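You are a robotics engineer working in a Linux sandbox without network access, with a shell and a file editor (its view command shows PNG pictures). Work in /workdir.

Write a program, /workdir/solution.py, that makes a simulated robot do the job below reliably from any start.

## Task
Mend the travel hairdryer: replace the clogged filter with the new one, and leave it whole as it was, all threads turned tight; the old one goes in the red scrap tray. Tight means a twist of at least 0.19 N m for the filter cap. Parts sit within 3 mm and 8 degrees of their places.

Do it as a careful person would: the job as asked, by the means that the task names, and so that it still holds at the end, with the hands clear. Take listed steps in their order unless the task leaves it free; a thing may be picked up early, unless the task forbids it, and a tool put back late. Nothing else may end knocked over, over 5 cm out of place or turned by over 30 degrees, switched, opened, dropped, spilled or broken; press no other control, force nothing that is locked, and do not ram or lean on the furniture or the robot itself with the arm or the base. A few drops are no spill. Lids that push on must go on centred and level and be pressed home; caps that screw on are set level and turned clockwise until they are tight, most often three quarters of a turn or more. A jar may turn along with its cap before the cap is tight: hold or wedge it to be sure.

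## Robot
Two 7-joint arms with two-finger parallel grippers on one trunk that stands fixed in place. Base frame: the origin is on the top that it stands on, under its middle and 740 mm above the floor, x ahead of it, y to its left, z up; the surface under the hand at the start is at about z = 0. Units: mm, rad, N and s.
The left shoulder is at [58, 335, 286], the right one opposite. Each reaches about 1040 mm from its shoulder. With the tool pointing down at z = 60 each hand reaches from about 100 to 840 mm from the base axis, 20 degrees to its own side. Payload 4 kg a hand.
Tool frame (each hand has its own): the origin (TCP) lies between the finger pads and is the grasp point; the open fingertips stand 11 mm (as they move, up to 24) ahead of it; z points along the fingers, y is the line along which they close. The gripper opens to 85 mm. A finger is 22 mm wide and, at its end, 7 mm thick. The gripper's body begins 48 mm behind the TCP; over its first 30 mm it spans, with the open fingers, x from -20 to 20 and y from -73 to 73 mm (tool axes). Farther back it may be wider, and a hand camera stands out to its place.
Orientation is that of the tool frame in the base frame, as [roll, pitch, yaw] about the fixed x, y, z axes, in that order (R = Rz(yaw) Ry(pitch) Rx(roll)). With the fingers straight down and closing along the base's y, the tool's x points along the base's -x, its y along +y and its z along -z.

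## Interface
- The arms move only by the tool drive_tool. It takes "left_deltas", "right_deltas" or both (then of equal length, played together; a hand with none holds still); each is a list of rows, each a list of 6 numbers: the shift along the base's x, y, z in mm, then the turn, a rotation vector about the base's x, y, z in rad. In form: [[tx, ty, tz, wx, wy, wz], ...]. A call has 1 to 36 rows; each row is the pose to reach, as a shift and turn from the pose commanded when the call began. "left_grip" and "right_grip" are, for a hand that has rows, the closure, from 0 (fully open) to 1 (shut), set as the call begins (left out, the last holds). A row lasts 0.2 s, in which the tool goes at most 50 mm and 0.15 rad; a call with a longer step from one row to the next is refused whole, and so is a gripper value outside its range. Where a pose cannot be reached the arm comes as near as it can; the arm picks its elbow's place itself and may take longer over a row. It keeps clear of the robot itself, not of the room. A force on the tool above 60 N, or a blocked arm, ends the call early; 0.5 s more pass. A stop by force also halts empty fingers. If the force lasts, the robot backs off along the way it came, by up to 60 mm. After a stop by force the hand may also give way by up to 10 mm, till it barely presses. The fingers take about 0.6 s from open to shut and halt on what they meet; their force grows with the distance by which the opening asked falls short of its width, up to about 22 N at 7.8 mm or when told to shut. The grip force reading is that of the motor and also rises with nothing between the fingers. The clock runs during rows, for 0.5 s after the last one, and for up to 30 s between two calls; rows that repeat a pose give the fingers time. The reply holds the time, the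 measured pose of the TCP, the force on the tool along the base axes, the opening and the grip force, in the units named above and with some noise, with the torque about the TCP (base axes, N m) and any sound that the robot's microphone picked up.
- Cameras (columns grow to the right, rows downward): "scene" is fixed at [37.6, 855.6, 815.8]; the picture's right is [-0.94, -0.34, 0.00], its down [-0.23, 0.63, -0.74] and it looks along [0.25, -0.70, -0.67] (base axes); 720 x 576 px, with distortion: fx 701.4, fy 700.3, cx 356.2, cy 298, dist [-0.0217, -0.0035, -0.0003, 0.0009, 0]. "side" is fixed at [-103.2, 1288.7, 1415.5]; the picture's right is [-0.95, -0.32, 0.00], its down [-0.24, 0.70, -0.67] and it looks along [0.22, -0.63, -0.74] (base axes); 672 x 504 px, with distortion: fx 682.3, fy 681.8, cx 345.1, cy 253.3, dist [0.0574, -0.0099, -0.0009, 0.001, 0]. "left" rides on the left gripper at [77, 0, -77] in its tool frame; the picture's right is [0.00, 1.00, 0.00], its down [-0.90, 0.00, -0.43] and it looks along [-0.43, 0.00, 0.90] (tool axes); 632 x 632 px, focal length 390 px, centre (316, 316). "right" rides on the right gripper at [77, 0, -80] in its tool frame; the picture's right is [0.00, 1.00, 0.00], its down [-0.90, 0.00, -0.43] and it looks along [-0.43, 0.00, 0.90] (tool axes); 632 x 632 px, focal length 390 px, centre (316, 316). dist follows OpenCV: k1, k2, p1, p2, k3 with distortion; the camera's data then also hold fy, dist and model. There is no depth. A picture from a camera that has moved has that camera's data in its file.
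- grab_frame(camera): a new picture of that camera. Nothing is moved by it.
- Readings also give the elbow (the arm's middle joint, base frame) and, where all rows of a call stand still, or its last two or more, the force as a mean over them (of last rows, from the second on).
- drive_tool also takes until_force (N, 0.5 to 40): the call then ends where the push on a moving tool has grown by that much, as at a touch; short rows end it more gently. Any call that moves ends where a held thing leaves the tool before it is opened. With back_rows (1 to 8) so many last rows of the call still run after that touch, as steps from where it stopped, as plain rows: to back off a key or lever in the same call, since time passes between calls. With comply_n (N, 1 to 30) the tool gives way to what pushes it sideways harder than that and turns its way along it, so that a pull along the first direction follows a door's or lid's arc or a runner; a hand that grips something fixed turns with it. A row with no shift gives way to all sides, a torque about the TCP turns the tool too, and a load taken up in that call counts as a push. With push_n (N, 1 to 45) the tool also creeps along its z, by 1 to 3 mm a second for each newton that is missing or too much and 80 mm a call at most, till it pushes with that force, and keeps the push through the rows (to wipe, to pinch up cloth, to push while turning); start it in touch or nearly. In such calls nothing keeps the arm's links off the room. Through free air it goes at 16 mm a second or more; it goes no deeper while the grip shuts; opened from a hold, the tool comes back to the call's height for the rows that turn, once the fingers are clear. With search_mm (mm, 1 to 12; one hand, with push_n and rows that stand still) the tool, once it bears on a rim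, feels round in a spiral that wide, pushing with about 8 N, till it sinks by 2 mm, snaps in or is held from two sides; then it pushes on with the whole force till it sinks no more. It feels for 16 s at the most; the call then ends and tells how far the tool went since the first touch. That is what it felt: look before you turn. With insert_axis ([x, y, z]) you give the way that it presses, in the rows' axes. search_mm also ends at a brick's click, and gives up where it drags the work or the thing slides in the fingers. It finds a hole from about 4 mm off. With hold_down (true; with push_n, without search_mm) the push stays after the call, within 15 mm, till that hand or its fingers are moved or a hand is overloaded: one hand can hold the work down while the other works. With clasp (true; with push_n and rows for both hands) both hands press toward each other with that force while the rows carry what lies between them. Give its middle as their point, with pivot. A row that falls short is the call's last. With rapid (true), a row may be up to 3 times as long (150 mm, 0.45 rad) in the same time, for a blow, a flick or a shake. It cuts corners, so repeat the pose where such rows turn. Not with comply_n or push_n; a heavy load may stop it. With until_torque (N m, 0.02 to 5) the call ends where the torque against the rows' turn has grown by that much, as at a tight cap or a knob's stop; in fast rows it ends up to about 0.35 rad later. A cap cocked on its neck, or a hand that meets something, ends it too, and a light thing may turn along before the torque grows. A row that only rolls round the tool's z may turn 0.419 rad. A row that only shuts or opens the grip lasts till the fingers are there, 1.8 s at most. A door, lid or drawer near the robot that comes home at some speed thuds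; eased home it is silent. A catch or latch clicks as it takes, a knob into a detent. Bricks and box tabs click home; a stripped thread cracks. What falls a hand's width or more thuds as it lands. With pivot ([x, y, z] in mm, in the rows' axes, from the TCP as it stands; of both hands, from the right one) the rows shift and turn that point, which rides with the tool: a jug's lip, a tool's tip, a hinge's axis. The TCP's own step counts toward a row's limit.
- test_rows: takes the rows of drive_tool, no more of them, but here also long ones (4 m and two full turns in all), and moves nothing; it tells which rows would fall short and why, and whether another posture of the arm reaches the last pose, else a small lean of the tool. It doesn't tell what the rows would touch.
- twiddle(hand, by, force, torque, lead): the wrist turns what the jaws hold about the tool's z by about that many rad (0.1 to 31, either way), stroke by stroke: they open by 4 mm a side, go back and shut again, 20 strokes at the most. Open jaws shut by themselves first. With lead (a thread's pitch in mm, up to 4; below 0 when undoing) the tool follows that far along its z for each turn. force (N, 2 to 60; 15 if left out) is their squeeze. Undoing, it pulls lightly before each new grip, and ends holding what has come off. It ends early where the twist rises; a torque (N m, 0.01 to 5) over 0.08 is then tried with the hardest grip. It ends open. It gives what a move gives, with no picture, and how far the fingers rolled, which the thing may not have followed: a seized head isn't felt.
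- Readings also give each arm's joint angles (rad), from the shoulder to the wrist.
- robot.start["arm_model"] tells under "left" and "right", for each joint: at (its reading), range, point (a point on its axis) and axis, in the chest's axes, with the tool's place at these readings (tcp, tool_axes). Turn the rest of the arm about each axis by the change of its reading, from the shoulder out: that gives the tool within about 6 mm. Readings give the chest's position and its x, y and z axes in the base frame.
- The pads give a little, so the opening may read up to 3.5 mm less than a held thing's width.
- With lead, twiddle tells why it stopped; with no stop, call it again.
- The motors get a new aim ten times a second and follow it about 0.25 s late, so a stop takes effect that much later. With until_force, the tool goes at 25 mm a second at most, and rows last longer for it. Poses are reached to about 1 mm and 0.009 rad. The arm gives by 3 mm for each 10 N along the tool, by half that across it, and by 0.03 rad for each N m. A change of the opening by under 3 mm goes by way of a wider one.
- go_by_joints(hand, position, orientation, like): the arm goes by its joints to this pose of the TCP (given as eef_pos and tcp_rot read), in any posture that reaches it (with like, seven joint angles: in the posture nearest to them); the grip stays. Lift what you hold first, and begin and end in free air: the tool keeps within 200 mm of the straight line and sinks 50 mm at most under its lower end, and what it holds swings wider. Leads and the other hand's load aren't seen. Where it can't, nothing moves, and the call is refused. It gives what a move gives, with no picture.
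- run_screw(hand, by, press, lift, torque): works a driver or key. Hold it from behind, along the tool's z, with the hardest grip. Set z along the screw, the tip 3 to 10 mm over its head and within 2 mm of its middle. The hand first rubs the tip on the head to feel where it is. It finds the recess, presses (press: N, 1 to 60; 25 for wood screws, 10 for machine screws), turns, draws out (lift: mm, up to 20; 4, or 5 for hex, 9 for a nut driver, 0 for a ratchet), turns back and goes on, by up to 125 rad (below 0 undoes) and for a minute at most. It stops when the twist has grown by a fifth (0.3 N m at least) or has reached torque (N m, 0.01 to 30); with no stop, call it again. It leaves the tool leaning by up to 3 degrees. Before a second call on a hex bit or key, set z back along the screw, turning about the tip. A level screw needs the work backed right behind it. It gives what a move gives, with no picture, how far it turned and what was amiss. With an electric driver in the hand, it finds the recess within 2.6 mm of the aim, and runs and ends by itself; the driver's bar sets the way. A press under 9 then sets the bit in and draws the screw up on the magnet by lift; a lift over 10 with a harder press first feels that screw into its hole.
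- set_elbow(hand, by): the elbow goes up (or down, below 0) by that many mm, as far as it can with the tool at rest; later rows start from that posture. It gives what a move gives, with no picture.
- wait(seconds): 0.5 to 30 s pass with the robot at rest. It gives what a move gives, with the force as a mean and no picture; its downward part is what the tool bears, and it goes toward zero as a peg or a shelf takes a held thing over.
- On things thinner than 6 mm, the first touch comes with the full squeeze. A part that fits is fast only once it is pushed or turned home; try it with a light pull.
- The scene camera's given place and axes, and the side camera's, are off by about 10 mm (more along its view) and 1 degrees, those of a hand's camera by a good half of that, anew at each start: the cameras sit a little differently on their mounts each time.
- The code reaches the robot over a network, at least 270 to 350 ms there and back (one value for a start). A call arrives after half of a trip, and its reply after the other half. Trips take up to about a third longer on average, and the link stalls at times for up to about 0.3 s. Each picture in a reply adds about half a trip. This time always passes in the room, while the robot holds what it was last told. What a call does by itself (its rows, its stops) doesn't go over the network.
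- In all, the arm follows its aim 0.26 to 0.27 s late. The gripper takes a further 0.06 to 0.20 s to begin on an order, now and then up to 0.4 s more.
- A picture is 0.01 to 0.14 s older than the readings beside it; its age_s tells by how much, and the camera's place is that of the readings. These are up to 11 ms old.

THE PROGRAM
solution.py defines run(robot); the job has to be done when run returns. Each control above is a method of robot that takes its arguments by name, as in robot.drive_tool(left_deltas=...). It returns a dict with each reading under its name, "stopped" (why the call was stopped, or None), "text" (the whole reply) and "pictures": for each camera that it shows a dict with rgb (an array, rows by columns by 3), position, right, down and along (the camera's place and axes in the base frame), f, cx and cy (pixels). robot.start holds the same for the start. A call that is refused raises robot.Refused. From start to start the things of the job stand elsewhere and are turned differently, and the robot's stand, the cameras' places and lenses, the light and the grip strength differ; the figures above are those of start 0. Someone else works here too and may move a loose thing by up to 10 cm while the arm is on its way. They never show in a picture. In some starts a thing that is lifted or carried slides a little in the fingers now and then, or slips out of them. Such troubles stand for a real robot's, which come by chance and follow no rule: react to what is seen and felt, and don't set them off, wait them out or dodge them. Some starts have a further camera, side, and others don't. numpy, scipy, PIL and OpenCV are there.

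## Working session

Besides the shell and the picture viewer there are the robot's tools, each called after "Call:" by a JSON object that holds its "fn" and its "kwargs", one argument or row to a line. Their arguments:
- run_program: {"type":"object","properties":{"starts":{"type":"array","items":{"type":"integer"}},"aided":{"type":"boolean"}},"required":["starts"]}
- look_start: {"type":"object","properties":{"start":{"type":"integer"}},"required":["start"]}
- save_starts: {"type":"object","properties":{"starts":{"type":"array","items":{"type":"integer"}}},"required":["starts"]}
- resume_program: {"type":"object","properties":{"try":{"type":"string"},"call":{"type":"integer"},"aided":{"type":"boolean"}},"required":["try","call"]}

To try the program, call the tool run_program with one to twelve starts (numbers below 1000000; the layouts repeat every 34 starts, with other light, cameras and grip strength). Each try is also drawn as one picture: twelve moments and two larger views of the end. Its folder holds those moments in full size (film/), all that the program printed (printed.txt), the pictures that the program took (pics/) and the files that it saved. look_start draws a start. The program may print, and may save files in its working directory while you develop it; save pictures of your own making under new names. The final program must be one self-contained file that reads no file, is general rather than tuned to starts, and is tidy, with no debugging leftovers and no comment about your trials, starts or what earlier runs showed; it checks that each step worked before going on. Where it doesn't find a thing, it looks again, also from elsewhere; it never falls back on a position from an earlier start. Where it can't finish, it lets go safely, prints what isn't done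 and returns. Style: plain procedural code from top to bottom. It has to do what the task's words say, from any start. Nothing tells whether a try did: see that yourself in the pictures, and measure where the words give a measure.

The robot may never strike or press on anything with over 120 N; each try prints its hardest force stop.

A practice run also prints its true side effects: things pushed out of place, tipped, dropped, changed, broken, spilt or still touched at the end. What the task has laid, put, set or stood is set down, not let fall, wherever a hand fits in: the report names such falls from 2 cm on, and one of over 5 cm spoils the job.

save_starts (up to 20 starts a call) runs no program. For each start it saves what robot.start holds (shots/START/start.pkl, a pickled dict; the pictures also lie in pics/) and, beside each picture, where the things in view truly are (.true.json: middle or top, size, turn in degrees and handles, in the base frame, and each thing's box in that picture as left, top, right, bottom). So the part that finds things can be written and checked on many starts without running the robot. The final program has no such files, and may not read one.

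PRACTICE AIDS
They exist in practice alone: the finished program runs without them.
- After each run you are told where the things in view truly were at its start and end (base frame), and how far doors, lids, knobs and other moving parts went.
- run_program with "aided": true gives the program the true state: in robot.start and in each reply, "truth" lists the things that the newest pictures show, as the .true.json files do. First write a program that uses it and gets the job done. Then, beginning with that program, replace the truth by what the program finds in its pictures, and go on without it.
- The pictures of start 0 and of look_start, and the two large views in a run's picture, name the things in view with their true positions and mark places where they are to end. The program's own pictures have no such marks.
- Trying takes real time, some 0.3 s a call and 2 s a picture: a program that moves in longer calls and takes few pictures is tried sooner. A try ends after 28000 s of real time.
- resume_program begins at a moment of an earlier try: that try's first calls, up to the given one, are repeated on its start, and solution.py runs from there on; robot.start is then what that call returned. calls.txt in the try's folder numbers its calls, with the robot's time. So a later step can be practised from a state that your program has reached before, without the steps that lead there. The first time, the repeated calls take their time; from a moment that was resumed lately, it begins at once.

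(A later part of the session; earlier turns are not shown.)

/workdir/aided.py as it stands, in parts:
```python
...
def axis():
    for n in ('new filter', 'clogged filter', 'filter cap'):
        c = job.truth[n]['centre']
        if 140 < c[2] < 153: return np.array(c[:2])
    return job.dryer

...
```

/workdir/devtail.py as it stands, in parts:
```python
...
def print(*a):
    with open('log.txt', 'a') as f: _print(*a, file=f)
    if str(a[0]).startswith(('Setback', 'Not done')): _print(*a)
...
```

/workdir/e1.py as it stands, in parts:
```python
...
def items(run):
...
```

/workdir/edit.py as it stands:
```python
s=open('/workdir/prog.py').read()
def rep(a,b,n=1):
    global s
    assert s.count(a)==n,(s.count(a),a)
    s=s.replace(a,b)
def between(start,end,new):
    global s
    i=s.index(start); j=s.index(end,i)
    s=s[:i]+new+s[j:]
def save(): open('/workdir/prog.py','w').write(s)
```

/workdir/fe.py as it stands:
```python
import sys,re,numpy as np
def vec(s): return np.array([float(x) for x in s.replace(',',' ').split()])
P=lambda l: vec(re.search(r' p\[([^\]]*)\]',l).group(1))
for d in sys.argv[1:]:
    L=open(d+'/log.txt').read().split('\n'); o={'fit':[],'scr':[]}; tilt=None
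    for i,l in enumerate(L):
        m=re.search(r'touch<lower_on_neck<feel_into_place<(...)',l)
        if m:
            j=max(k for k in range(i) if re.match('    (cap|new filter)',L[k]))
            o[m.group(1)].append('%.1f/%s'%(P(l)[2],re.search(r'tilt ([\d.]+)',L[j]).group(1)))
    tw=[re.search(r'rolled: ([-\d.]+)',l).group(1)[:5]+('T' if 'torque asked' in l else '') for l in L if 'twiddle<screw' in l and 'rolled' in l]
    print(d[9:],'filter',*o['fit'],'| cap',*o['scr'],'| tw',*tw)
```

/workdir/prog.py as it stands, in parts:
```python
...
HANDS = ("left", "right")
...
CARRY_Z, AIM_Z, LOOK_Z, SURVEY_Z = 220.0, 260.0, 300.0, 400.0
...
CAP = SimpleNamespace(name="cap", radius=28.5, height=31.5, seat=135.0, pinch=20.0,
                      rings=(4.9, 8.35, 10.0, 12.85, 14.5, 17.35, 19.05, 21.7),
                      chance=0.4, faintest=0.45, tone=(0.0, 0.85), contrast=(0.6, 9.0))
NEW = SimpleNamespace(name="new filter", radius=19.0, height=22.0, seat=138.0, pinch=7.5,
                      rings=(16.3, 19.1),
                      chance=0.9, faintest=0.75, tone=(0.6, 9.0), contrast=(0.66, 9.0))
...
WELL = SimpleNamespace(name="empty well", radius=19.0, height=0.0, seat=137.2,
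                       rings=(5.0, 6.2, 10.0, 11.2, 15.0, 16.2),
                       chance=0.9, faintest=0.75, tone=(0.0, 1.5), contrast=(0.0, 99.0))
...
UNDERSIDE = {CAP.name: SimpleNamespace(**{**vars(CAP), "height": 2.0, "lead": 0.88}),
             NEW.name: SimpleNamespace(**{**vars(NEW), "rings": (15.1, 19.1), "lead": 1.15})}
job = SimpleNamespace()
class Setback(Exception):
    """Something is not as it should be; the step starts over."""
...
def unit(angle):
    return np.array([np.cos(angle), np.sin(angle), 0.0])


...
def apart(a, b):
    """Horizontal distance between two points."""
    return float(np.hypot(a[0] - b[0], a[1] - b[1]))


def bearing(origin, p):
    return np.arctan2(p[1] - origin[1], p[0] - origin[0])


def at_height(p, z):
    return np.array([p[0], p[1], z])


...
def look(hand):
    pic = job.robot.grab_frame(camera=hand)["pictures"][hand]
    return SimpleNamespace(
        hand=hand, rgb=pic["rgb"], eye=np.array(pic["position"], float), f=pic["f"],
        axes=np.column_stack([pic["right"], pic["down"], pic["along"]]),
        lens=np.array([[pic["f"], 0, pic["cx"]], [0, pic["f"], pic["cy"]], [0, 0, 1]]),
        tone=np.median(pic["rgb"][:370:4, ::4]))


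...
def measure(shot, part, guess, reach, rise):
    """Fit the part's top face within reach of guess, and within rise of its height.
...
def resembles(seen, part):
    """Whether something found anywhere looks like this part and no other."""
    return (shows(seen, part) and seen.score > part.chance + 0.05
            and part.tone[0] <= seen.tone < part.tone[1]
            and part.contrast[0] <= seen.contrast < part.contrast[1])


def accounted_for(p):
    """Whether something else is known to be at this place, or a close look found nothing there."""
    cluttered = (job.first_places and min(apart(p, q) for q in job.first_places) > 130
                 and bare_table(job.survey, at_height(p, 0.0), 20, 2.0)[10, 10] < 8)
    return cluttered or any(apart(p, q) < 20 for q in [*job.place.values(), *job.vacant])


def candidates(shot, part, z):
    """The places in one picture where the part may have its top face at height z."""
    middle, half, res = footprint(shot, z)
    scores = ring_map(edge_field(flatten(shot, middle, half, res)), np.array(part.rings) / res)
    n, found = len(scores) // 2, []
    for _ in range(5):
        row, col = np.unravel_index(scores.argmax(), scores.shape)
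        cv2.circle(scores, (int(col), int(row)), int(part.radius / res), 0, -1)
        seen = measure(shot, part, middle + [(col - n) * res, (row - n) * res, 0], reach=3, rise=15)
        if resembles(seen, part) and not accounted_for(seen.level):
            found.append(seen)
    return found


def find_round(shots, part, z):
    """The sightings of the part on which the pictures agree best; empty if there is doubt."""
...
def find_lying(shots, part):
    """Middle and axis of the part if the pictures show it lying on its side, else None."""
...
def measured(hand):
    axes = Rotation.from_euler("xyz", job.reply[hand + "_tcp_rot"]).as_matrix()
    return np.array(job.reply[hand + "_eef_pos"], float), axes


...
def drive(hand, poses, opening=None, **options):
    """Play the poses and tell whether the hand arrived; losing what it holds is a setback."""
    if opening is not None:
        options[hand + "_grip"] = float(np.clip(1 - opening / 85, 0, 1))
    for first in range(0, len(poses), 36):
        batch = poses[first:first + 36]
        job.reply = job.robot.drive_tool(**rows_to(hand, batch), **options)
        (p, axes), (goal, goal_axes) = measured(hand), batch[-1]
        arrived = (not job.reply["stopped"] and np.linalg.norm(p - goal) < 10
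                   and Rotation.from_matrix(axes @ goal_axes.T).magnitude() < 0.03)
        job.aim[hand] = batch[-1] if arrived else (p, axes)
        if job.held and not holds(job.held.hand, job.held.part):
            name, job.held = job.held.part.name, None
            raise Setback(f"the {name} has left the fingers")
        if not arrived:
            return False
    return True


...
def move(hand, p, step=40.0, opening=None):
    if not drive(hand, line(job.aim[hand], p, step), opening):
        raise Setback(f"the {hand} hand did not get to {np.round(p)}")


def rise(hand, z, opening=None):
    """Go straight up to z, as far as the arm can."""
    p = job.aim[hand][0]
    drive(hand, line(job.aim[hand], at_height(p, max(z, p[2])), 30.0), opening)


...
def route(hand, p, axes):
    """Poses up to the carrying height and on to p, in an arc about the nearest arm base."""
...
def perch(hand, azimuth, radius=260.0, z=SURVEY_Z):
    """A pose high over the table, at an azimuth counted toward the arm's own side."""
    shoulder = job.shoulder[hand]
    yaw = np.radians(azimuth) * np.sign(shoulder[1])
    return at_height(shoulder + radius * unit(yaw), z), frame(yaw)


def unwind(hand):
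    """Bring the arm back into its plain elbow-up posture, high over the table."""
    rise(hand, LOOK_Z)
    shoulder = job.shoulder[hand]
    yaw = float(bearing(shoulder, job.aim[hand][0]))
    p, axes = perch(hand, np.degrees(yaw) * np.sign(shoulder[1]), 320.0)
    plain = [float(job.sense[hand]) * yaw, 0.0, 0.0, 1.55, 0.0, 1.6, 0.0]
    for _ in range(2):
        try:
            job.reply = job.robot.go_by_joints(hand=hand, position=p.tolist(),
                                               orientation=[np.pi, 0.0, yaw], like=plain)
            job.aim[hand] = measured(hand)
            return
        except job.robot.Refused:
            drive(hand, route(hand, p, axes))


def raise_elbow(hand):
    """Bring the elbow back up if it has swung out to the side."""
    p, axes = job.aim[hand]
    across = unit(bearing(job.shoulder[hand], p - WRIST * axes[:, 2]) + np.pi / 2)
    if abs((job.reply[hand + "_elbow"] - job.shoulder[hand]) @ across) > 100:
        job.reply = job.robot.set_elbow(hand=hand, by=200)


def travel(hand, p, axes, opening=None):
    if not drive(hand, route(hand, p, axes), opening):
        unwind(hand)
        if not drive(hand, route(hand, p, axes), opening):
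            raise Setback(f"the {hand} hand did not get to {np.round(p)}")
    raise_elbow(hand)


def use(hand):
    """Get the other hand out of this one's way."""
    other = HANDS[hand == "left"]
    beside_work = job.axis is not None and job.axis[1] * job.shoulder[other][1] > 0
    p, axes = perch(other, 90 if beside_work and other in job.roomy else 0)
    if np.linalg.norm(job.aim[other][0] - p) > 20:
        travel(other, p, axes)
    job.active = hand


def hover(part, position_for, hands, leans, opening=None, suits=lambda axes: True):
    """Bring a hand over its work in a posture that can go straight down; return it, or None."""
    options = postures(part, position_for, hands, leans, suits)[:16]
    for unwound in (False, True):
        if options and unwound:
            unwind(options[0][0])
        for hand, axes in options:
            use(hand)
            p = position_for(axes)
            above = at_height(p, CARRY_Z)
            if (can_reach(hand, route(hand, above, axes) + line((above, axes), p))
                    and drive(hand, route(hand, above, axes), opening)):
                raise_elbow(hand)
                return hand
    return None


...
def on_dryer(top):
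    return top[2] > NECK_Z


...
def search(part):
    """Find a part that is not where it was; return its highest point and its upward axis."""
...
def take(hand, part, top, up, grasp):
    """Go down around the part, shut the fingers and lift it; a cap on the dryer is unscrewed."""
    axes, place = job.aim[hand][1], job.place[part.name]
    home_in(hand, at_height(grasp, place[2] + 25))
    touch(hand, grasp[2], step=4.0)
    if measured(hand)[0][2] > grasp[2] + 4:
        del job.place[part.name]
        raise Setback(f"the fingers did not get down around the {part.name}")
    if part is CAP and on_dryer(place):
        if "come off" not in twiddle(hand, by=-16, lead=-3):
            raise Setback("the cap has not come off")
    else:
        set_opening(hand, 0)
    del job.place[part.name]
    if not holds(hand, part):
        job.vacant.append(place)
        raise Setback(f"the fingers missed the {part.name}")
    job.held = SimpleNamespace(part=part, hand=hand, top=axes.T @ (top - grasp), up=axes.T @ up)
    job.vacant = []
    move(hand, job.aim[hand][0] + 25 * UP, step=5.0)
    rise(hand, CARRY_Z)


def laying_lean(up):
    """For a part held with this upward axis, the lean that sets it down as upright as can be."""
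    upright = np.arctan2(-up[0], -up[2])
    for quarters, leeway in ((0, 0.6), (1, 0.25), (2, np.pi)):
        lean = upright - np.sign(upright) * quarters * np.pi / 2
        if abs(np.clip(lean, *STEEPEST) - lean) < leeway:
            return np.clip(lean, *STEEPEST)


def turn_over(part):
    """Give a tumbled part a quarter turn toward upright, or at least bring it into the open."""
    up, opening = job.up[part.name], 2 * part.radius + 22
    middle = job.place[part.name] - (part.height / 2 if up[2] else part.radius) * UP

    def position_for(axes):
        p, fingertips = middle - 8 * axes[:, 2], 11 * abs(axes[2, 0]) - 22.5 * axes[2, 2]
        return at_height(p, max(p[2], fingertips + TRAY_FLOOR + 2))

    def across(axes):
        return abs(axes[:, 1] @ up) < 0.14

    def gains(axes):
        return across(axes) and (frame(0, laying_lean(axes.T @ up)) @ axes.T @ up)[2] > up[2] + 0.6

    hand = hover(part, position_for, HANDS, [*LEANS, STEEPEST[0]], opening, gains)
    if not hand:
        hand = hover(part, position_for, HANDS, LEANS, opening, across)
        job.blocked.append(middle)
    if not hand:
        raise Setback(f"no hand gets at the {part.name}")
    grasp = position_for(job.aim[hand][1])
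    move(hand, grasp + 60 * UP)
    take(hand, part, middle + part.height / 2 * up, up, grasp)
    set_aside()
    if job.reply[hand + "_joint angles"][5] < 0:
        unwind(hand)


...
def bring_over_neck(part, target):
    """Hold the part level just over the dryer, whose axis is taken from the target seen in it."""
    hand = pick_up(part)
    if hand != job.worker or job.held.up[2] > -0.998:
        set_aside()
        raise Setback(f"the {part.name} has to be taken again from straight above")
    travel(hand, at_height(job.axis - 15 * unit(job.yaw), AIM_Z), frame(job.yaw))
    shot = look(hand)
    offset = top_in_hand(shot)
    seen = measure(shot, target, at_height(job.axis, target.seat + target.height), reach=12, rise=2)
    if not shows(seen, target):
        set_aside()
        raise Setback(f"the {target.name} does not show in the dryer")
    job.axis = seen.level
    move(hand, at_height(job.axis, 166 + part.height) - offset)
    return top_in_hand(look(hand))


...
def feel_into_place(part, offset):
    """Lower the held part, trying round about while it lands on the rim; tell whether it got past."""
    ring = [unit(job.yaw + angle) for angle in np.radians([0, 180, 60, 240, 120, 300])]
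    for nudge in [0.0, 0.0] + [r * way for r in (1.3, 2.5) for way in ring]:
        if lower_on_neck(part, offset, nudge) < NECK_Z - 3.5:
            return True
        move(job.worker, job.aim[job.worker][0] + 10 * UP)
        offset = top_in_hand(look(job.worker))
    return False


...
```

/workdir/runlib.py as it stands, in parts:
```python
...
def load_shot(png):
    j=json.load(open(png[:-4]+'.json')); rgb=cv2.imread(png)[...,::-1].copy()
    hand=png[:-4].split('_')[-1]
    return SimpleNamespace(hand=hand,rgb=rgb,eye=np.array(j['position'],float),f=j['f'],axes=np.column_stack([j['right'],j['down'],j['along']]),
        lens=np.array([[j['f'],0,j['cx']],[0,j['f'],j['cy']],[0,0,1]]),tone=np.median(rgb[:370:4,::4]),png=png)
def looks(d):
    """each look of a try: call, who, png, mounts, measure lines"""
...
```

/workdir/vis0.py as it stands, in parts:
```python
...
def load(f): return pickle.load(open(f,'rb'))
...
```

```bash
cd /workdir && grep 'would meet' runs/031_start2014/log.txt | sed 's/.*\(row [0-9]*: [^)]*)\).*/\1/' ; python3 - <<'E'
import json,glob
for d in ('runs/031_start2014','runs/030_start2014','runs/024_start212'):
    for c in ('left','right'): print(d,c,json.load(open(f'{d}/pics/000_{c}.json'))['position'])
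E
head -3 runs/024_start212/log.txt | cut -c1-200
```

```text
row 21: the arm would meet the other arm; short by 0.0 mm and 0.052 rad)
row 13: the arm would meet the other arm; short by 4.0 mm and 0.0 rad)
row 2: the arm would meet the other arm; short by 3.0 mm and 0.0 rad)
row 8: the arm would meet the other arm; short by 4.0 mm and 0.0 rad)
row 8: the arm would meet the other arm; short by 4.0 mm and 0.0 rad)
row 2: the arm would meet the other arm; short by 5.0 mm and 0.0 rad)
row 3: the arm would meet the other arm; short by 10.0 mm and 0.0 rad)
runs/031_start2014 left [298.2, 443.1, 411.1]
runs/031_start2014 right [299.4, 5.3, 379.8]
runs/030_start2014 left [298.2, 443.1, 411.1]
runs/030_start2014 right [299.4, 5.3, 379.8]
runs/024_start212 left [327.2, 443.3, 502.3]
runs/024_start212 right [294.1, 64.4, 497.5]
#1 6s drive travel<use<look_around r p[319.6, -331.0, 399.0] r[-0.0, -0.0] w85.0 q[0.7, -0.2, 0.5, 1.7, 0.1, 1.6, -0.1]  
#2 14s drive look_around<find_things<insist l p[243.7, 146.1, 401.0] r[-0.0, -0.78] w85.1 q[0.6, -0.1, -0.2, 1.7, -0.0, 1.6, 0.0]  
#3 look left look<look_around<find_things
```

```bash
cd /workdir && cat runlib.py | head -40; cat > e30.py <<'E'
import glob,re,numpy as np
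import prog as P, runlib as R
from prog import *
np.set_printoptions(precision=1,suppress=True)
job.mount=R.looks('runs/031_start2014')[15].mount; job.place={}; job.vacant=[]; job.first_places=[]
S=[R.load_shot(f'runs/030_start2014/pics/{k}_right.png') for k in ('037','039','041')]
for face in (CAP,UNDERSIDE['cap']): print([(s.level,round(s.score,2)) for s in find_round(S,face,face.height)])
for s,hand in ((2020,'right'),(2023,'left')):
    job.mount=R.looks(f'runs/031_start{s}')[-1].mount
    F=sorted(glob.glob(f'runs/030_start{s}/pics/*_{hand}.png'))[-18:]
    ax=np.array([203.5,303,0]) if s==2020 else np.array([153.5,553,0])
    for k,f in enumerate(F):
        sh=R.load_shot(f); ea,aa=sh.eye,sh.axes
        tx=-0.9*aa[:,1]-0.43*aa[:,2]; tz=-0.43*aa[:,1]+0.9*aa[:,2]; tcp=ea-77*tx+(80 if hand=='right' else 77)*tz
        m=measure(sh,CAP,tcp+[0,0,3],reach=12,rise=10)
        if k in (0,1,2,3,4,5,8,12,16): print(s,f[-13:-4],'tcp',tcp,'off',m.top-tcp,'sc %.2f tilt %.1f'%(m.score,np.degrees(m.tilt)))
        if k==1: n=measure(sh,NEW,at_height(ax,160),reach=12,rise=2); print('   axis',n.level,round(n.score,2))
E
python3 e30.py; tail -42 runs/030_start2020/calls.txt | head -24 | tr '\n' '|' | sed 's/drive_tool/D/g;s/grab_frame/G/g'
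```

```text
import glob,re,json,numpy as np,cv2
from types import SimpleNamespace
def vec(s): return np.array([float(x) for x in s.replace(',',' ').split()])
def load_shot(png):
    j=json.load(open(png[:-4]+'.json')); rgb=cv2.imread(png)[...,::-1].copy()
    hand=png[:-4].split('_')[-1]
    return SimpleNamespace(hand=hand,rgb=rgb,eye=np.array(j['position'],float),f=j['f'],axes=np.column_stack([j['right'],j['down'],j['along']]),
        lens=np.array([[j['f'],0,j['cx']],[0,j['f'],j['cy']],[0,0,1]]),tone=np.median(rgb[:370:4,::4]),png=png)
def looks(d):
    """each look of a try: call, who, png, mounts, measure lines"""
    pics=[p for p in sorted(glob.glob(d+'/pics/*.png')) if not p.split('/')[-1].startswith('000')]
    mount={'left':np.zeros(6),'right':np.zeros(6)}; out=[]; dropped=False
    for l in open(d+'/log.txt'):
        if l.startswith('DROP'): dropped=True
        m=re.match(r'#(\d+) look (\w+) (.*)',l)
        if m:
            if len(out)>=len(pics): break
            out.append(SimpleNamespace(call=int(m.group(1)),who=m.group(3),png=pics[len(out)],mount=mount,meas=[],dropped=dropped,truth=None))
        if l.startswith('    TRUTH'): out[-1].truth={t[0]:t[1:] for t in eval(l[10:])}
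        if l.startswith('    calib'):
            a=[vec(x) for x in re.findall(r'array\(\[([^\]]*)\]',l)]
            mount={h:np.r_[v[:3],np.radians(v[3:])] for h,v in zip(('left','right'),a)}
        m=re.match(r'    ([a-z ]+): level\[([^\]]*)\] top\[([^\]]*)\] score ([\d.-]+)',l)
        if m: out[-1].meas.append((m.group(1),vec(m.group(2)),vec(m.group(3)),float(m.group(4))))
    return out
[(array([166.4, 269. ,  31.5]), np.float64(0.63)), (array([157.6, 267. ,  31.5]), np.float64(0.63)), (array([167.3, 256.4,  31.5]), np.float64(0.63))]
[]
2020 118_right tcp [291.7 137.3  66.7] off [ 4.9  8.7 -1.3] sc 0.16 tilt 0.3
2020 132_right tcp [191.4 292.5 260.4] off [0.1 0.5 4.3] sc 1.55 tilt 0.1
   axis [204.1 301.4 160. ] 1.28
2020 134_right tcp [205.  301.6 194.4] off [0.  0.4 4.4] sc 1.53 tilt 0.9
2020 144_right tcp [203.1 300.3 180.8] off [0.  0.4 4.4] sc 1.52 tilt 0.5
2020 153_right tcp [203.9 300.8 180.4] off [0.1 0.5 4.4] sc 1.53 tilt 0.3
2020 162_right tcp [205.4 302.3 180.9] off [0.1 0.5 4.4] sc 1.54 tilt 0.3
2020 187_right tcp [203.3 298.4 180.8] off [0.1 0.5 4.4] sc 1.57 tilt 0.3
2020 216_right tcp [202.7 299.5 181.1] off [0.2 0.6 4.4] sc 1.53 tilt 0.2
2020 249_right tcp [206.7 299.5 180.8] off [0.2 0.6 4.5] sc 1.63 tilt 0.1
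2023 /140_left tcp [300.6 429.6  68. ] off [-3.8 13.4  9.2] sc 0.09 tilt 1.2
2023 /153_left tcp [144.1 532.9 266.1] off [-0.2  0.6 -0.6] sc 1.27 tilt 0.5
   axis [151.7 551.  160. ] 1.3
2023 /155_left tcp [149.8 549.4 200.8] off [-0.2  0.7 -0.5] sc 1.23 tilt 0.6
2023 /164_left tcp [151.6 551.5 186.3] off [-0.3  0.4 -0.6] sc 1.23 tilt 0.1
2023 /172_left tcp [151.3 550.7 186.4] off [-0.3  0.5 -0.6] sc 1.21 tilt 0.1
2023 /182_left tcp [152.6 551.5 185. ] off [-0.3  0.3 -0.6] sc 1.24 tilt 0.1
2023 /208_left tcp [152.  549.7 185.8] off [-0.3  0.3 -0.7] sc 1.20 tilt 0.0
2023 /244_left tcp [151.4 548.9 186.1] off [-0.3  0.5 -0.5] sc 1.21 tilt 0.1
2023 /275_left tcp [154.2 551.7 186.4] off [-0.4  0.2 -0.7] sc 1.24 tilt 0.2
193 344.3 s D|194 345.3 s D|195 346.4 s D|196 348.2 s D|197 349.3 s D|198 349.6 s G|199 351.5 s D|200 352.5 s D|201 353.6 s D|202 354.7 s D|203 355.8 s D|204 356.9 s D|205 358.8 s D|206 359.9 s D|207 360.2 s G|208 362.2 s D|209 363.2 s D|210 364.4 s D|211 366.6 s D|212 367.7 s D|213 368.0 s G|214 370.0 s D|215 371.1 s D|216 372.2 s D|
```

```bash
cd /workdir && python3 - <<'E'
import glob,re,numpy as np
np.set_printoptions(precision=2,suppress=True)
def vec(s): return np.array([float(x) for x in s.replace(',',' ').split()])
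P=lambda l: vec(re.search(r' p\[([^\]]*)\]',l).group(1))
V=lambda l,k: vec(re.search(k+r'\[([^\]]*)\]',l).group(1))
rows=[]
for f in sorted(glob.glob('runs/02[3-9]_*/log.txt')+glob.glob('runs/031*/log.txt')+glob.glob('runs/01[5-9]*/log.txt')):
    L=open(f).read().split('\n')
    T=[k for k,l in enumerate(L) if 'touch<lower_on_neck<screw' in l or 'touch<lower_on_neck<feel_into_place<screw' in l]
    W=[k for k,l in enumerate(L) if l.startswith('    empty well') and 'bring_over_neck' in L[k-2]+L[k-3]]
    if not T or not W: continue
    well=V(L[W[-1]],'level')
    first=[L[k+1+('TRUTH' in L[k+1])] for k,l in enumerate(L) if 'look<confirm' in l]
    capfirst=V(first[1],'top'); old=[V(l,'top') for l in first if l.startswith('    clog')][-1]
    for i in T:
        j=max(k for k in range(i) if L[k].startswith('    cap')); pj=max(k for k in range(j) if ' p[' in L[k])
        off=V(L[j],'top')-P(L[pj]); n=max(k for k in range(i) if L[k].startswith('    new filter'))
        aim=max(k for k in range(i) if ' p[' in L[k])
        c=P(L[i])+off; ca=P(L[aim])+off
        yaw=vec(re.search(r' r\[([^\]]*)\]',L[i]).group(1))[1]; R=np.array([[np.cos(yaw),np.sin(yaw)],[-np.sin(yaw),np.cos(yaw)]])
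        rows.append((c[2]-31.5<140.5,*[R@(c-x)[:2] for x in (V(L[n],'level'),well,capfirst,old)]))
ok=np.array([r[0] for r in rows]); print(len(ok),ok.sum())
D={k:np.array([r[i+1] for r in rows]) for i,k in enumerate(('new','well','capfirst','old'))}
D['new+well']=(D['new']+D['well'])/2; D['new+2well']=(D['new']+2*D['well'])/3
for k,d in D.items():
    m=d[ok].mean(0); r=np.linalg.norm(d-m,axis=1); r0=np.linalg.norm(d,axis=1)
    auc=lambda r:(r[ok][:,None]<r[~ok][None]).mean()
    print(k,'in: mean',m,'sd',d[ok].std(0),'| rim: mean',d[~ok].mean(0),'sd',d[~ok].std(0),'auc %.2f raw %.2f'%(auc(r),auc(r0)))
E
```

```text
76 33
new in: mean [-0.19  0.12] sd [0.55 0.64] | rim: mean [-0.07  0.26] sd [0.77 0.55] auc 0.53 raw 0.49
well in: mean [0.24 0.23] sd [0.64 0.59] | rim: mean [0.49 0.36] sd [1.09 0.67] auc 0.70 raw 0.74
capfirst in: mean [-0.42 -0.46] sd [0.78 0.57] | rim: mean [-0.36 -0.35] sd [1.32 0.82] auc 0.71 raw 0.62
old in: mean [-0.48  0.71] sd [0.78 0.69] | rim: mean [11.37 11.85] sd [39.78 38.04] auc 0.69 raw 0.58
new+well in: mean [0.03 0.17] sd [0.53 0.58] | rim: mean [0.21 0.31] sd [0.87 0.56] auc 0.66 raw 0.67
new+2well in: mean [0.1  0.19] sd [0.55 0.57] | rim: mean [0.31 0.32] sd [0.93 0.59] auc 0.68 raw 0.71
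```

```bash
cd /workdir && python3 - <<'E'
from edit import *
between('def unwind(hand):','def raise_elbow','''def swing(hand, p, yaw, like):
    """Go by the joints to a pose with the fingers down, and tell whether that was possible."""
    try:
        job.reply = job.robot.go_by_joints(hand=hand, position=p.tolist(), like=np.array(like).tolist(),
                                           orientation=[np.pi, 0.0, float(yaw)])
    except job.robot.Refused:
        return False
    job.aim[hand] = measured(hand)
    return True


def unwind(hand):
    """Bring the arm back into its plain elbow-up posture, high over the table."""
    rise(hand, LOOK_Z)
    shoulder = job.shoulder[hand]
    yaw = bearing(shoulder, job.aim[hand][0])
    p, axes = perch(hand, np.degrees(yaw) * np.sign(shoulder[1]), 320.0)
    for _ in range(2):
        if swing(hand, p, yaw, [job.sense[hand] * yaw, 0.0, 0.0, 1.55, 0.0, 1.6, 0.0]):
            return
        drive(hand, route(hand, p, axes))


''')
between('def use(hand):','def hover','''def use(hand):
    """Get the other arm out of this one's way; beside the dryer, its upper arm leans away from it."""
    other = HANDS[hand == "left"]
    shoulder, sense = job.shoulder[other], job.sense[other]
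    beside_work = job.axis is not None and job.axis[1] * shoulder[1] > 0 and other in job.roomy
    p, axes = perch(other, 90 if beside_work else 0)
    if np.linalg.norm(job.aim[other][0] - p) > 20:
        travel(other, p, axes)
    if beside_work and hand == job.worker:
        toward, yaw = bearing(shoulder, job.axis), bearing(shoulder, p)
        if (job.reply[other + "_elbow"] - shoulder) @ unit(toward) > -40:
            swing(other, p, yaw, [sense * toward, -0.5, 0.6 * sense * (toward - yaw), 1.7, 0.0, 1.6, 0.0])
    job.active = hand


''')
rep('''    if measured(hand)[0][2] > grasp[2] + 4:
        del job.place[part.name]
''','''    if measured(hand)[0][2] > grasp[2] + 4:
        if not on_dryer(place):
            del job.place[part.name]
''')
rep('''def candidates(shot, part, z):''','''def behind_dryer(seen):
    """Whether the line of sight to something passes through the dryer's top."""
    eye, ray = seen.shot.eye, seen.level - seen.shot.eye
    return job.first_places and apart(eye + ray * (NEW.seat + NEW.height - eye[2]) / ray[2], job.axis) < 25


def candidates(shot, part, z):''')
rep("        if resembles(seen, part) and not accounted_for(seen.level):\n",
    "        if resembles(seen, part) and not accounted_for(seen.level) and not behind_dryer(seen):\n")
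rep('''        job.blocked.append(middle)
    if not hand:
        raise Setback(f"no hand gets at the {part.name}")
''','''        job.blocked.append(middle)
    if not hand:
        raise out_of_reach(part)
''')
rep('''        if not hand:
            raise Setback(f"no hand gets at the {part.name}")
''','''        if not hand:
            raise out_of_reach(part)
''')
rep('''def laying_lean(up):''','''def out_of_reach(part):
    """The setback of a part that no hand gets at; it is looked for again, in case that was not it."""
    job.vacant.append(job.place.pop(part.name))
    return Setback(f"no hand gets at the {part.name}")


def laying_lean(up):''')
rep('''    job.axis = seen.level
    move(hand''','''    # The filter has some play in the well, so it tells less about the axis than the well did.
    job.axis = job.axis + (1.0 if target is WELL else 0.35) * (seen.level - job.axis)
    move(hand''')
rep('''    ring = [unit(job.yaw + angle) for angle in np.radians([0, 180, 60, 240, 120, 300])]
    for nudge in [0.0, 0.0] + [r * way for r in (1.3, 2.5) for way in ring]:
''','''    nudges = [radius * unit(job.yaw + np.radians(angle + stagger))
              for radius, stagger in ((1.2, 0), (2.1, 30), (2.6, 0)) for angle in (0, 180, 60, 240, 120, 300)]
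    for nudge in [0.0, 0.0, *nudges]:
''')
save()
E
awk 'length>110' prog.py; cat prog.py devtail.py > solution.py; python3 - <<'E'
import glob,numpy as np, runlib as R
from prog import *
job.mount=R.looks('runs/031_start2014')[15].mount; job.place={}; job.vacant=[]; job.axis=np.array([203.,303,166]); job.first_places=[job.axis]
S=[R.load_shot(f'runs/030_start2014/pics/{k}_right.png') for k in ('037','039','041')]; job.survey=S
for face in (CAP,UNDERSIDE['cap']): print([(s.level,round(s.score,2)) for s in find_round(S,face,face.height)])
print(find_lying(S,CAP))
E
```

```text
[]
[]
None
```

Call:
{"fn": "run_program", "kwargs": {
  "starts": [2014,2020,2023,304],
  "aided": true
}}

```text
start 2014: the program ran to its end; ended at 391 s after 171 calls; force stops 0; side effects: none; picture: runs/032_start2014/film.png
truly, at the start (base frame, mm): new filter middle [333.0, 185.0, 11.0], turned -98.0 degrees; filter cap middle [203.0, 303.0, 151.0], turned 0.0 degrees; scrap tray top [210.0, 138.0, 4.0], turned -104.0 degrees; travel dryer middle [268.0, 303.0, 77.0], turned 0.0 degrees; long pin row middle [265.0, -17.0, 14.0], turned -94.0 degrees; long pin row middle [265.0, -62.0, 14.0], turned -90.0 degrees; short pin row middle [265.0, -107.0, 14.0], turned -86.0 degrees; dryer leaflet middle [575.0, 174.0, 133.0], turned -88.0 degrees; long pin row middle [265.0, -152.0, 14.0], turned -94.0 degrees; long pin row middle [182.0, -37.0, 14.0], turned -94.0 degrees; red scrap tray middle [210.0, 138.0, 13.0], turned -104.0 degrees; short pin row middle [265.0, -197.0, 14.0], turned -90.0 degrees; brush body middle [182.0, -197.0, 7.0], turned -90.0 degrees; long pin row middle [265.0, -242.0, 14.0], turned -86.0 degrees; hairbrush leaflet middle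 [581.0, -267.0, 133.0], turned -90.0 degrees
truly, at the end (base frame, mm): new filter middle [205.0, 304.0, 149.0], turned 150.0 degrees; filter cap middle [204.0, 303.0, 151.0], turned -2.0 degrees; clogged filter middle [212.0, 137.0, 15.0], turned 119.0 degrees; scrap tray top [210.0, 138.0, 4.0], turned -104.0 degrees; travel dryer middle [269.0, 303.0, 77.0], turned 0.0 degrees; red scrap tray middle [210.0, 138.0, 13.0], turned -104.0 degrees; long pin row middle [265.0, -17.0, 14.0], turned -94.0 degrees; dryer leaflet middle [575.0, 174.0, 133.0], turned -88.0 degrees; long pin row middle [182.0, -37.0, 14.0], turned -94.0 degrees

start 2020: the program ran to its end; ended at 321 s after 122 calls; force stops 0; side effects: none; picture: runs/032_start2020/film.png
truly, at the start (base frame, mm): new filter middle [367.0, 209.0, 11.0], turned -100.0 degrees; filter cap middle [203.0, 303.0, 151.0], turned 0.0 degrees; clogged filter middle [203.0, 303.0, 149.0], turned 0.0 degrees; scrap tray top [166.0, 163.0, 4.0], turned -105.0 degrees; long pin row middle [265.0, -17.0, 14.0], turned -94.0 degrees; dryer leaflet middle [563.0, 188.0, 133.0], turned -92.0 degrees; long pin row middle [265.0, -62.0, 14.0], turned -90.0 degrees; short pin row middle [265.0, -107.0, 14.0], turned -86.0 degrees; long pin row middle [182.0, -37.0, 14.0], turned -94.0 degrees; long pin row middle [265.0, -152.0, 14.0], turned -94.0 degrees; travel dryer middle [268.0, 303.0, 77.0], turned 0.0 degrees; short pin row middle [265.0, -197.0, 14.0], turned -90.0 degrees; red scrap tray middle [166.0, 163.0, 13.0], turned -105.0 degrees; brush body middle [182.0, -197.0, 7.0], turned -90.0 degrees; long pin row middle [265.0, -242.0, 14.0], turned -86.0 degrees; hairbrush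 leaflet middle [581.0, -267.0, 133.0], turned -90.0 degrees
truly, at the end (base frame, mm): new filter middle [204.0, 303.0, 149.0], turned -119.0 degrees; filter cap middle [204.0, 304.0, 151.0], turned -2.0 degrees; clogged filter middle [165.0, 162.0, 15.0], turned -53.0 degrees; scrap tray top [166.0, 163.0, 4.0], turned -105.0 degrees; travel dryer middle [269.0, 303.0, 77.0], turned 0.0 degrees; red scrap tray middle [166.0, 163.0, 13.0], turned -105.0 degrees; dryer leaflet middle [563.0, 188.0, 133.0], turned -92.0 degrees; long pin row middle [265.0, -17.0, 14.0], turned -94.0 degrees; long pin row middle [182.0, -37.0, 14.0], turned -94.0 degrees

start 2023: the program ran to its end; ended at 428 s after 177 calls; force stops 0; side effects: none; picture: runs/032_start2023/film.png
truly, at the start (base frame, mm): new filter middle [212.0, 383.0, 11.0], turned 142.0 degrees; filter cap middle [153.0, 553.0, 151.0], turned 0.0 degrees; clogged filter middle [153.0, 553.0, 149.0], turned 0.0 degrees; scrap tray top [42.0, 504.0, 4.0], turned 180.0 degrees; hairbrush leaflet middle [531.0, -17.0, 133.0], turned -90.0 degrees; travel dryer middle [218.0, 553.0, 77.0], turned 0.0 degrees; short pin row middle [215.0, 53.0, 14.0], turned -90.0 degrees; long pin row middle [215.0, 8.0, 14.0], turned -86.0 degrees; long pin row middle [215.0, 98.0, 14.0], turned -94.0 degrees; short pin row middle [215.0, 143.0, 14.0], turned -86.0 degrees; brush grip middle [213.0, -85.0, 9.0], turned -85.0 degrees; long pin row middle [215.0, 188.0, 14.0], turned -90.0 degrees; brush body middle [132.0, 53.0, 7.0], turned -90.0 degrees; long pin row middle [215.0, 233.0, 14.0], turned -94.0 degrees; red scrap tray middle [42.0, 504.0, 13.0], turned 180.0 degrees; peg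 block middle [207.0, -192.0, 10.0], turned -90.0 degrees
truly, at the end (base frame, mm): new filter middle [154.0, 553.0, 149.0], turned -67.0 degrees; filter cap middle [154.0, 553.0, 151.0], turned 63.0 degrees; clogged filter middle [42.0, 503.0, 15.0], turned 45.0 degrees; scrap tray top [42.0, 504.0, 4.0], turned 180.0 degrees; travel dryer middle [219.0, 553.0, 77.0], turned 1.0 degrees; red scrap tray middle [42.0, 504.0, 13.0], turned 180.0 degrees; peg block middle [207.0, -192.0, 10.0], turned -90.0 degrees; long pin row middle [215.0, 233.0, 14.0], turned -94.0 degrees; dryer leaflet middle [520.0, 430.0, 133.0], turned -94.0 degrees; long pin row middle [132.0, 213.0, 14.0], turned -94.0 degrees
Setback: the new filter has to be taken again from straight above
Setback: the cap is not where it was
Setback: the cap has to be taken again from straight above

start 304: the program ran to its end; ended at 317 s after 115 calls; force stops 0; side effects: none; picture: runs/032_start304/film.png
truly, at the start (base frame, mm): new filter middle [385.0, 156.0, 11.0], turned 175.0 degrees; filter cap middle [203.0, 303.0, 151.0], turned 0.0 degrees; clogged filter middle [203.0, 303.0, 149.0], turned 0.0 degrees; scrap tray top [163.0, 158.0, 4.0], turned -78.0 degrees; dryer leaflet middle [577.0, 187.0, 133.0], turned -90.0 degrees; long pin row middle [265.0, -17.0, 14.0], turned -94.0 degrees; travel dryer middle [268.0, 303.0, 77.0], turned 0.0 degrees; long pin row middle [265.0, -62.0, 14.0], turned -90.0 degrees; short pin row middle [265.0, -107.0, 14.0], turned -86.0 degrees; long pin row middle [182.0, -37.0, 14.0], turned -94.0 degrees; long pin row middle [265.0, -152.0, 14.0], turned -94.0 degrees; hairbrush leaflet middle [581.0, -267.0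, 133.0], turned -90.0 degrees
truly, at the end (base frame, mm): new filter middle [204.0, 304.0, 149.0], turned 117.0 degrees; filter cap middle [204.0, 304.0, 151.0], turned 0.0 degrees; clogged filter middle [164.0, 157.0, 15.0], turned -10.0 degrees; scrap tray top [163.0, 158.0, 4.0], turned -78.0 degrees; travel dryer middle [269.0, 303.0, 77.0], turned 0.0 degrees; red scrap tray middle [163.0, 158.0, 13.0], turned -78.0 degrees; long pin row middle [265.0, -17.0, 14.0], turned -94.0 degrees; dryer leaflet middle [577.0, 187.0, 133.0], turned -90.0 degrees; long pin row middle [182.0, -37.0, 14.0], turned -94.0 degrees
```

```bash
cd /workdir && python3 fe.py runs/032_*; grep -c 'would meet' runs/032_*/log.txt; grep -B1 'go_by' runs/032_*/log.txt | grep -v TRUTH | cut -c1-220; grep 'look_around<find' runs/032_start2014/log.txt | grep drive | tail -1 | cut -c1-200; grep 'twiddle<take' runs/032_*/log.txt | grep -o "rolled.*"; grep 'would meet' runs/032_*/log.txt | cut -c1-300
```

```text
start2014 filter 168.4/0.1 | cap 171.3/0.5 171.2/0.6 171.2/0.3 171.3/0.4 171.2/0.3 171.3/0.4 171.2/0.3 166.1/0.5 | tw 9.215T
start2020 filter 167.5/0.1 | cap 165.5/0.7 | tw 9.233T
start2023 filter 167.2/0.4 | cap 165.5/0.1 | tw 9.128T
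start304 filter 168.2/0.2 | cap 165.0/0.6 | tw 9.233T
runs/032_start2014/log.txt:0
runs/032_start2020/log.txt:0
runs/032_start2023/log.txt:0
runs/032_start304/log.txt:0
runs/032_start2014/log.txt-    calib [[203.1, 302.0, 166.6], [333.2, 184.5, 21.9]] {'left': array([ 0. ,  4.1,  6.5, -0. ,  0. ,  0. ]), 'right': array([ 0., -0., -0., -0.,  0., -0.])}
runs/032_start2014/log.txt:#10 33s go_by swing<use<find_things<insist l p[60.0, 589.8, 399.8] r[0.0, 1.57] w85.1 q[-0.3, -0.3, 0.9, 1.7, 0.2, 1.6, -0.4]  
--
runs/032_start304/log.txt-    calib [[203.3, 303.4, 166.6], [386.8, 157.4, 22.0]] {'left': array([ 2.2,  1.8,  2.8, -0.1,  0.2, -0.2]), 'right': array([ 0., -0., -0., -0., -0., -0.])}
runs/032_start304/log.txt:#10 32s go_by swing<use<find_things<insist l p[60.0, 589.7, 400.0] r[-0.0, 1.57] w85.1 q[-0.3, -0.3, 0.9, 1.7, 0.2, 1.6, -0.4]  
#8 22s drive look_around<find_things<insist<run l p[59.8, 591.1, 398.8] r[0.0, 1.57] w85.1 q[0.9, 0.2, 2.7, 1.7, -0.1, 1.6, 0.2]  
rolled: -10.821', 'strokes: 5']
rolled: -10.821', 'strokes: 5']
rolled: -12.235', 'strokes: 6']
rolled: -10.821', 'strokes: 5']
```

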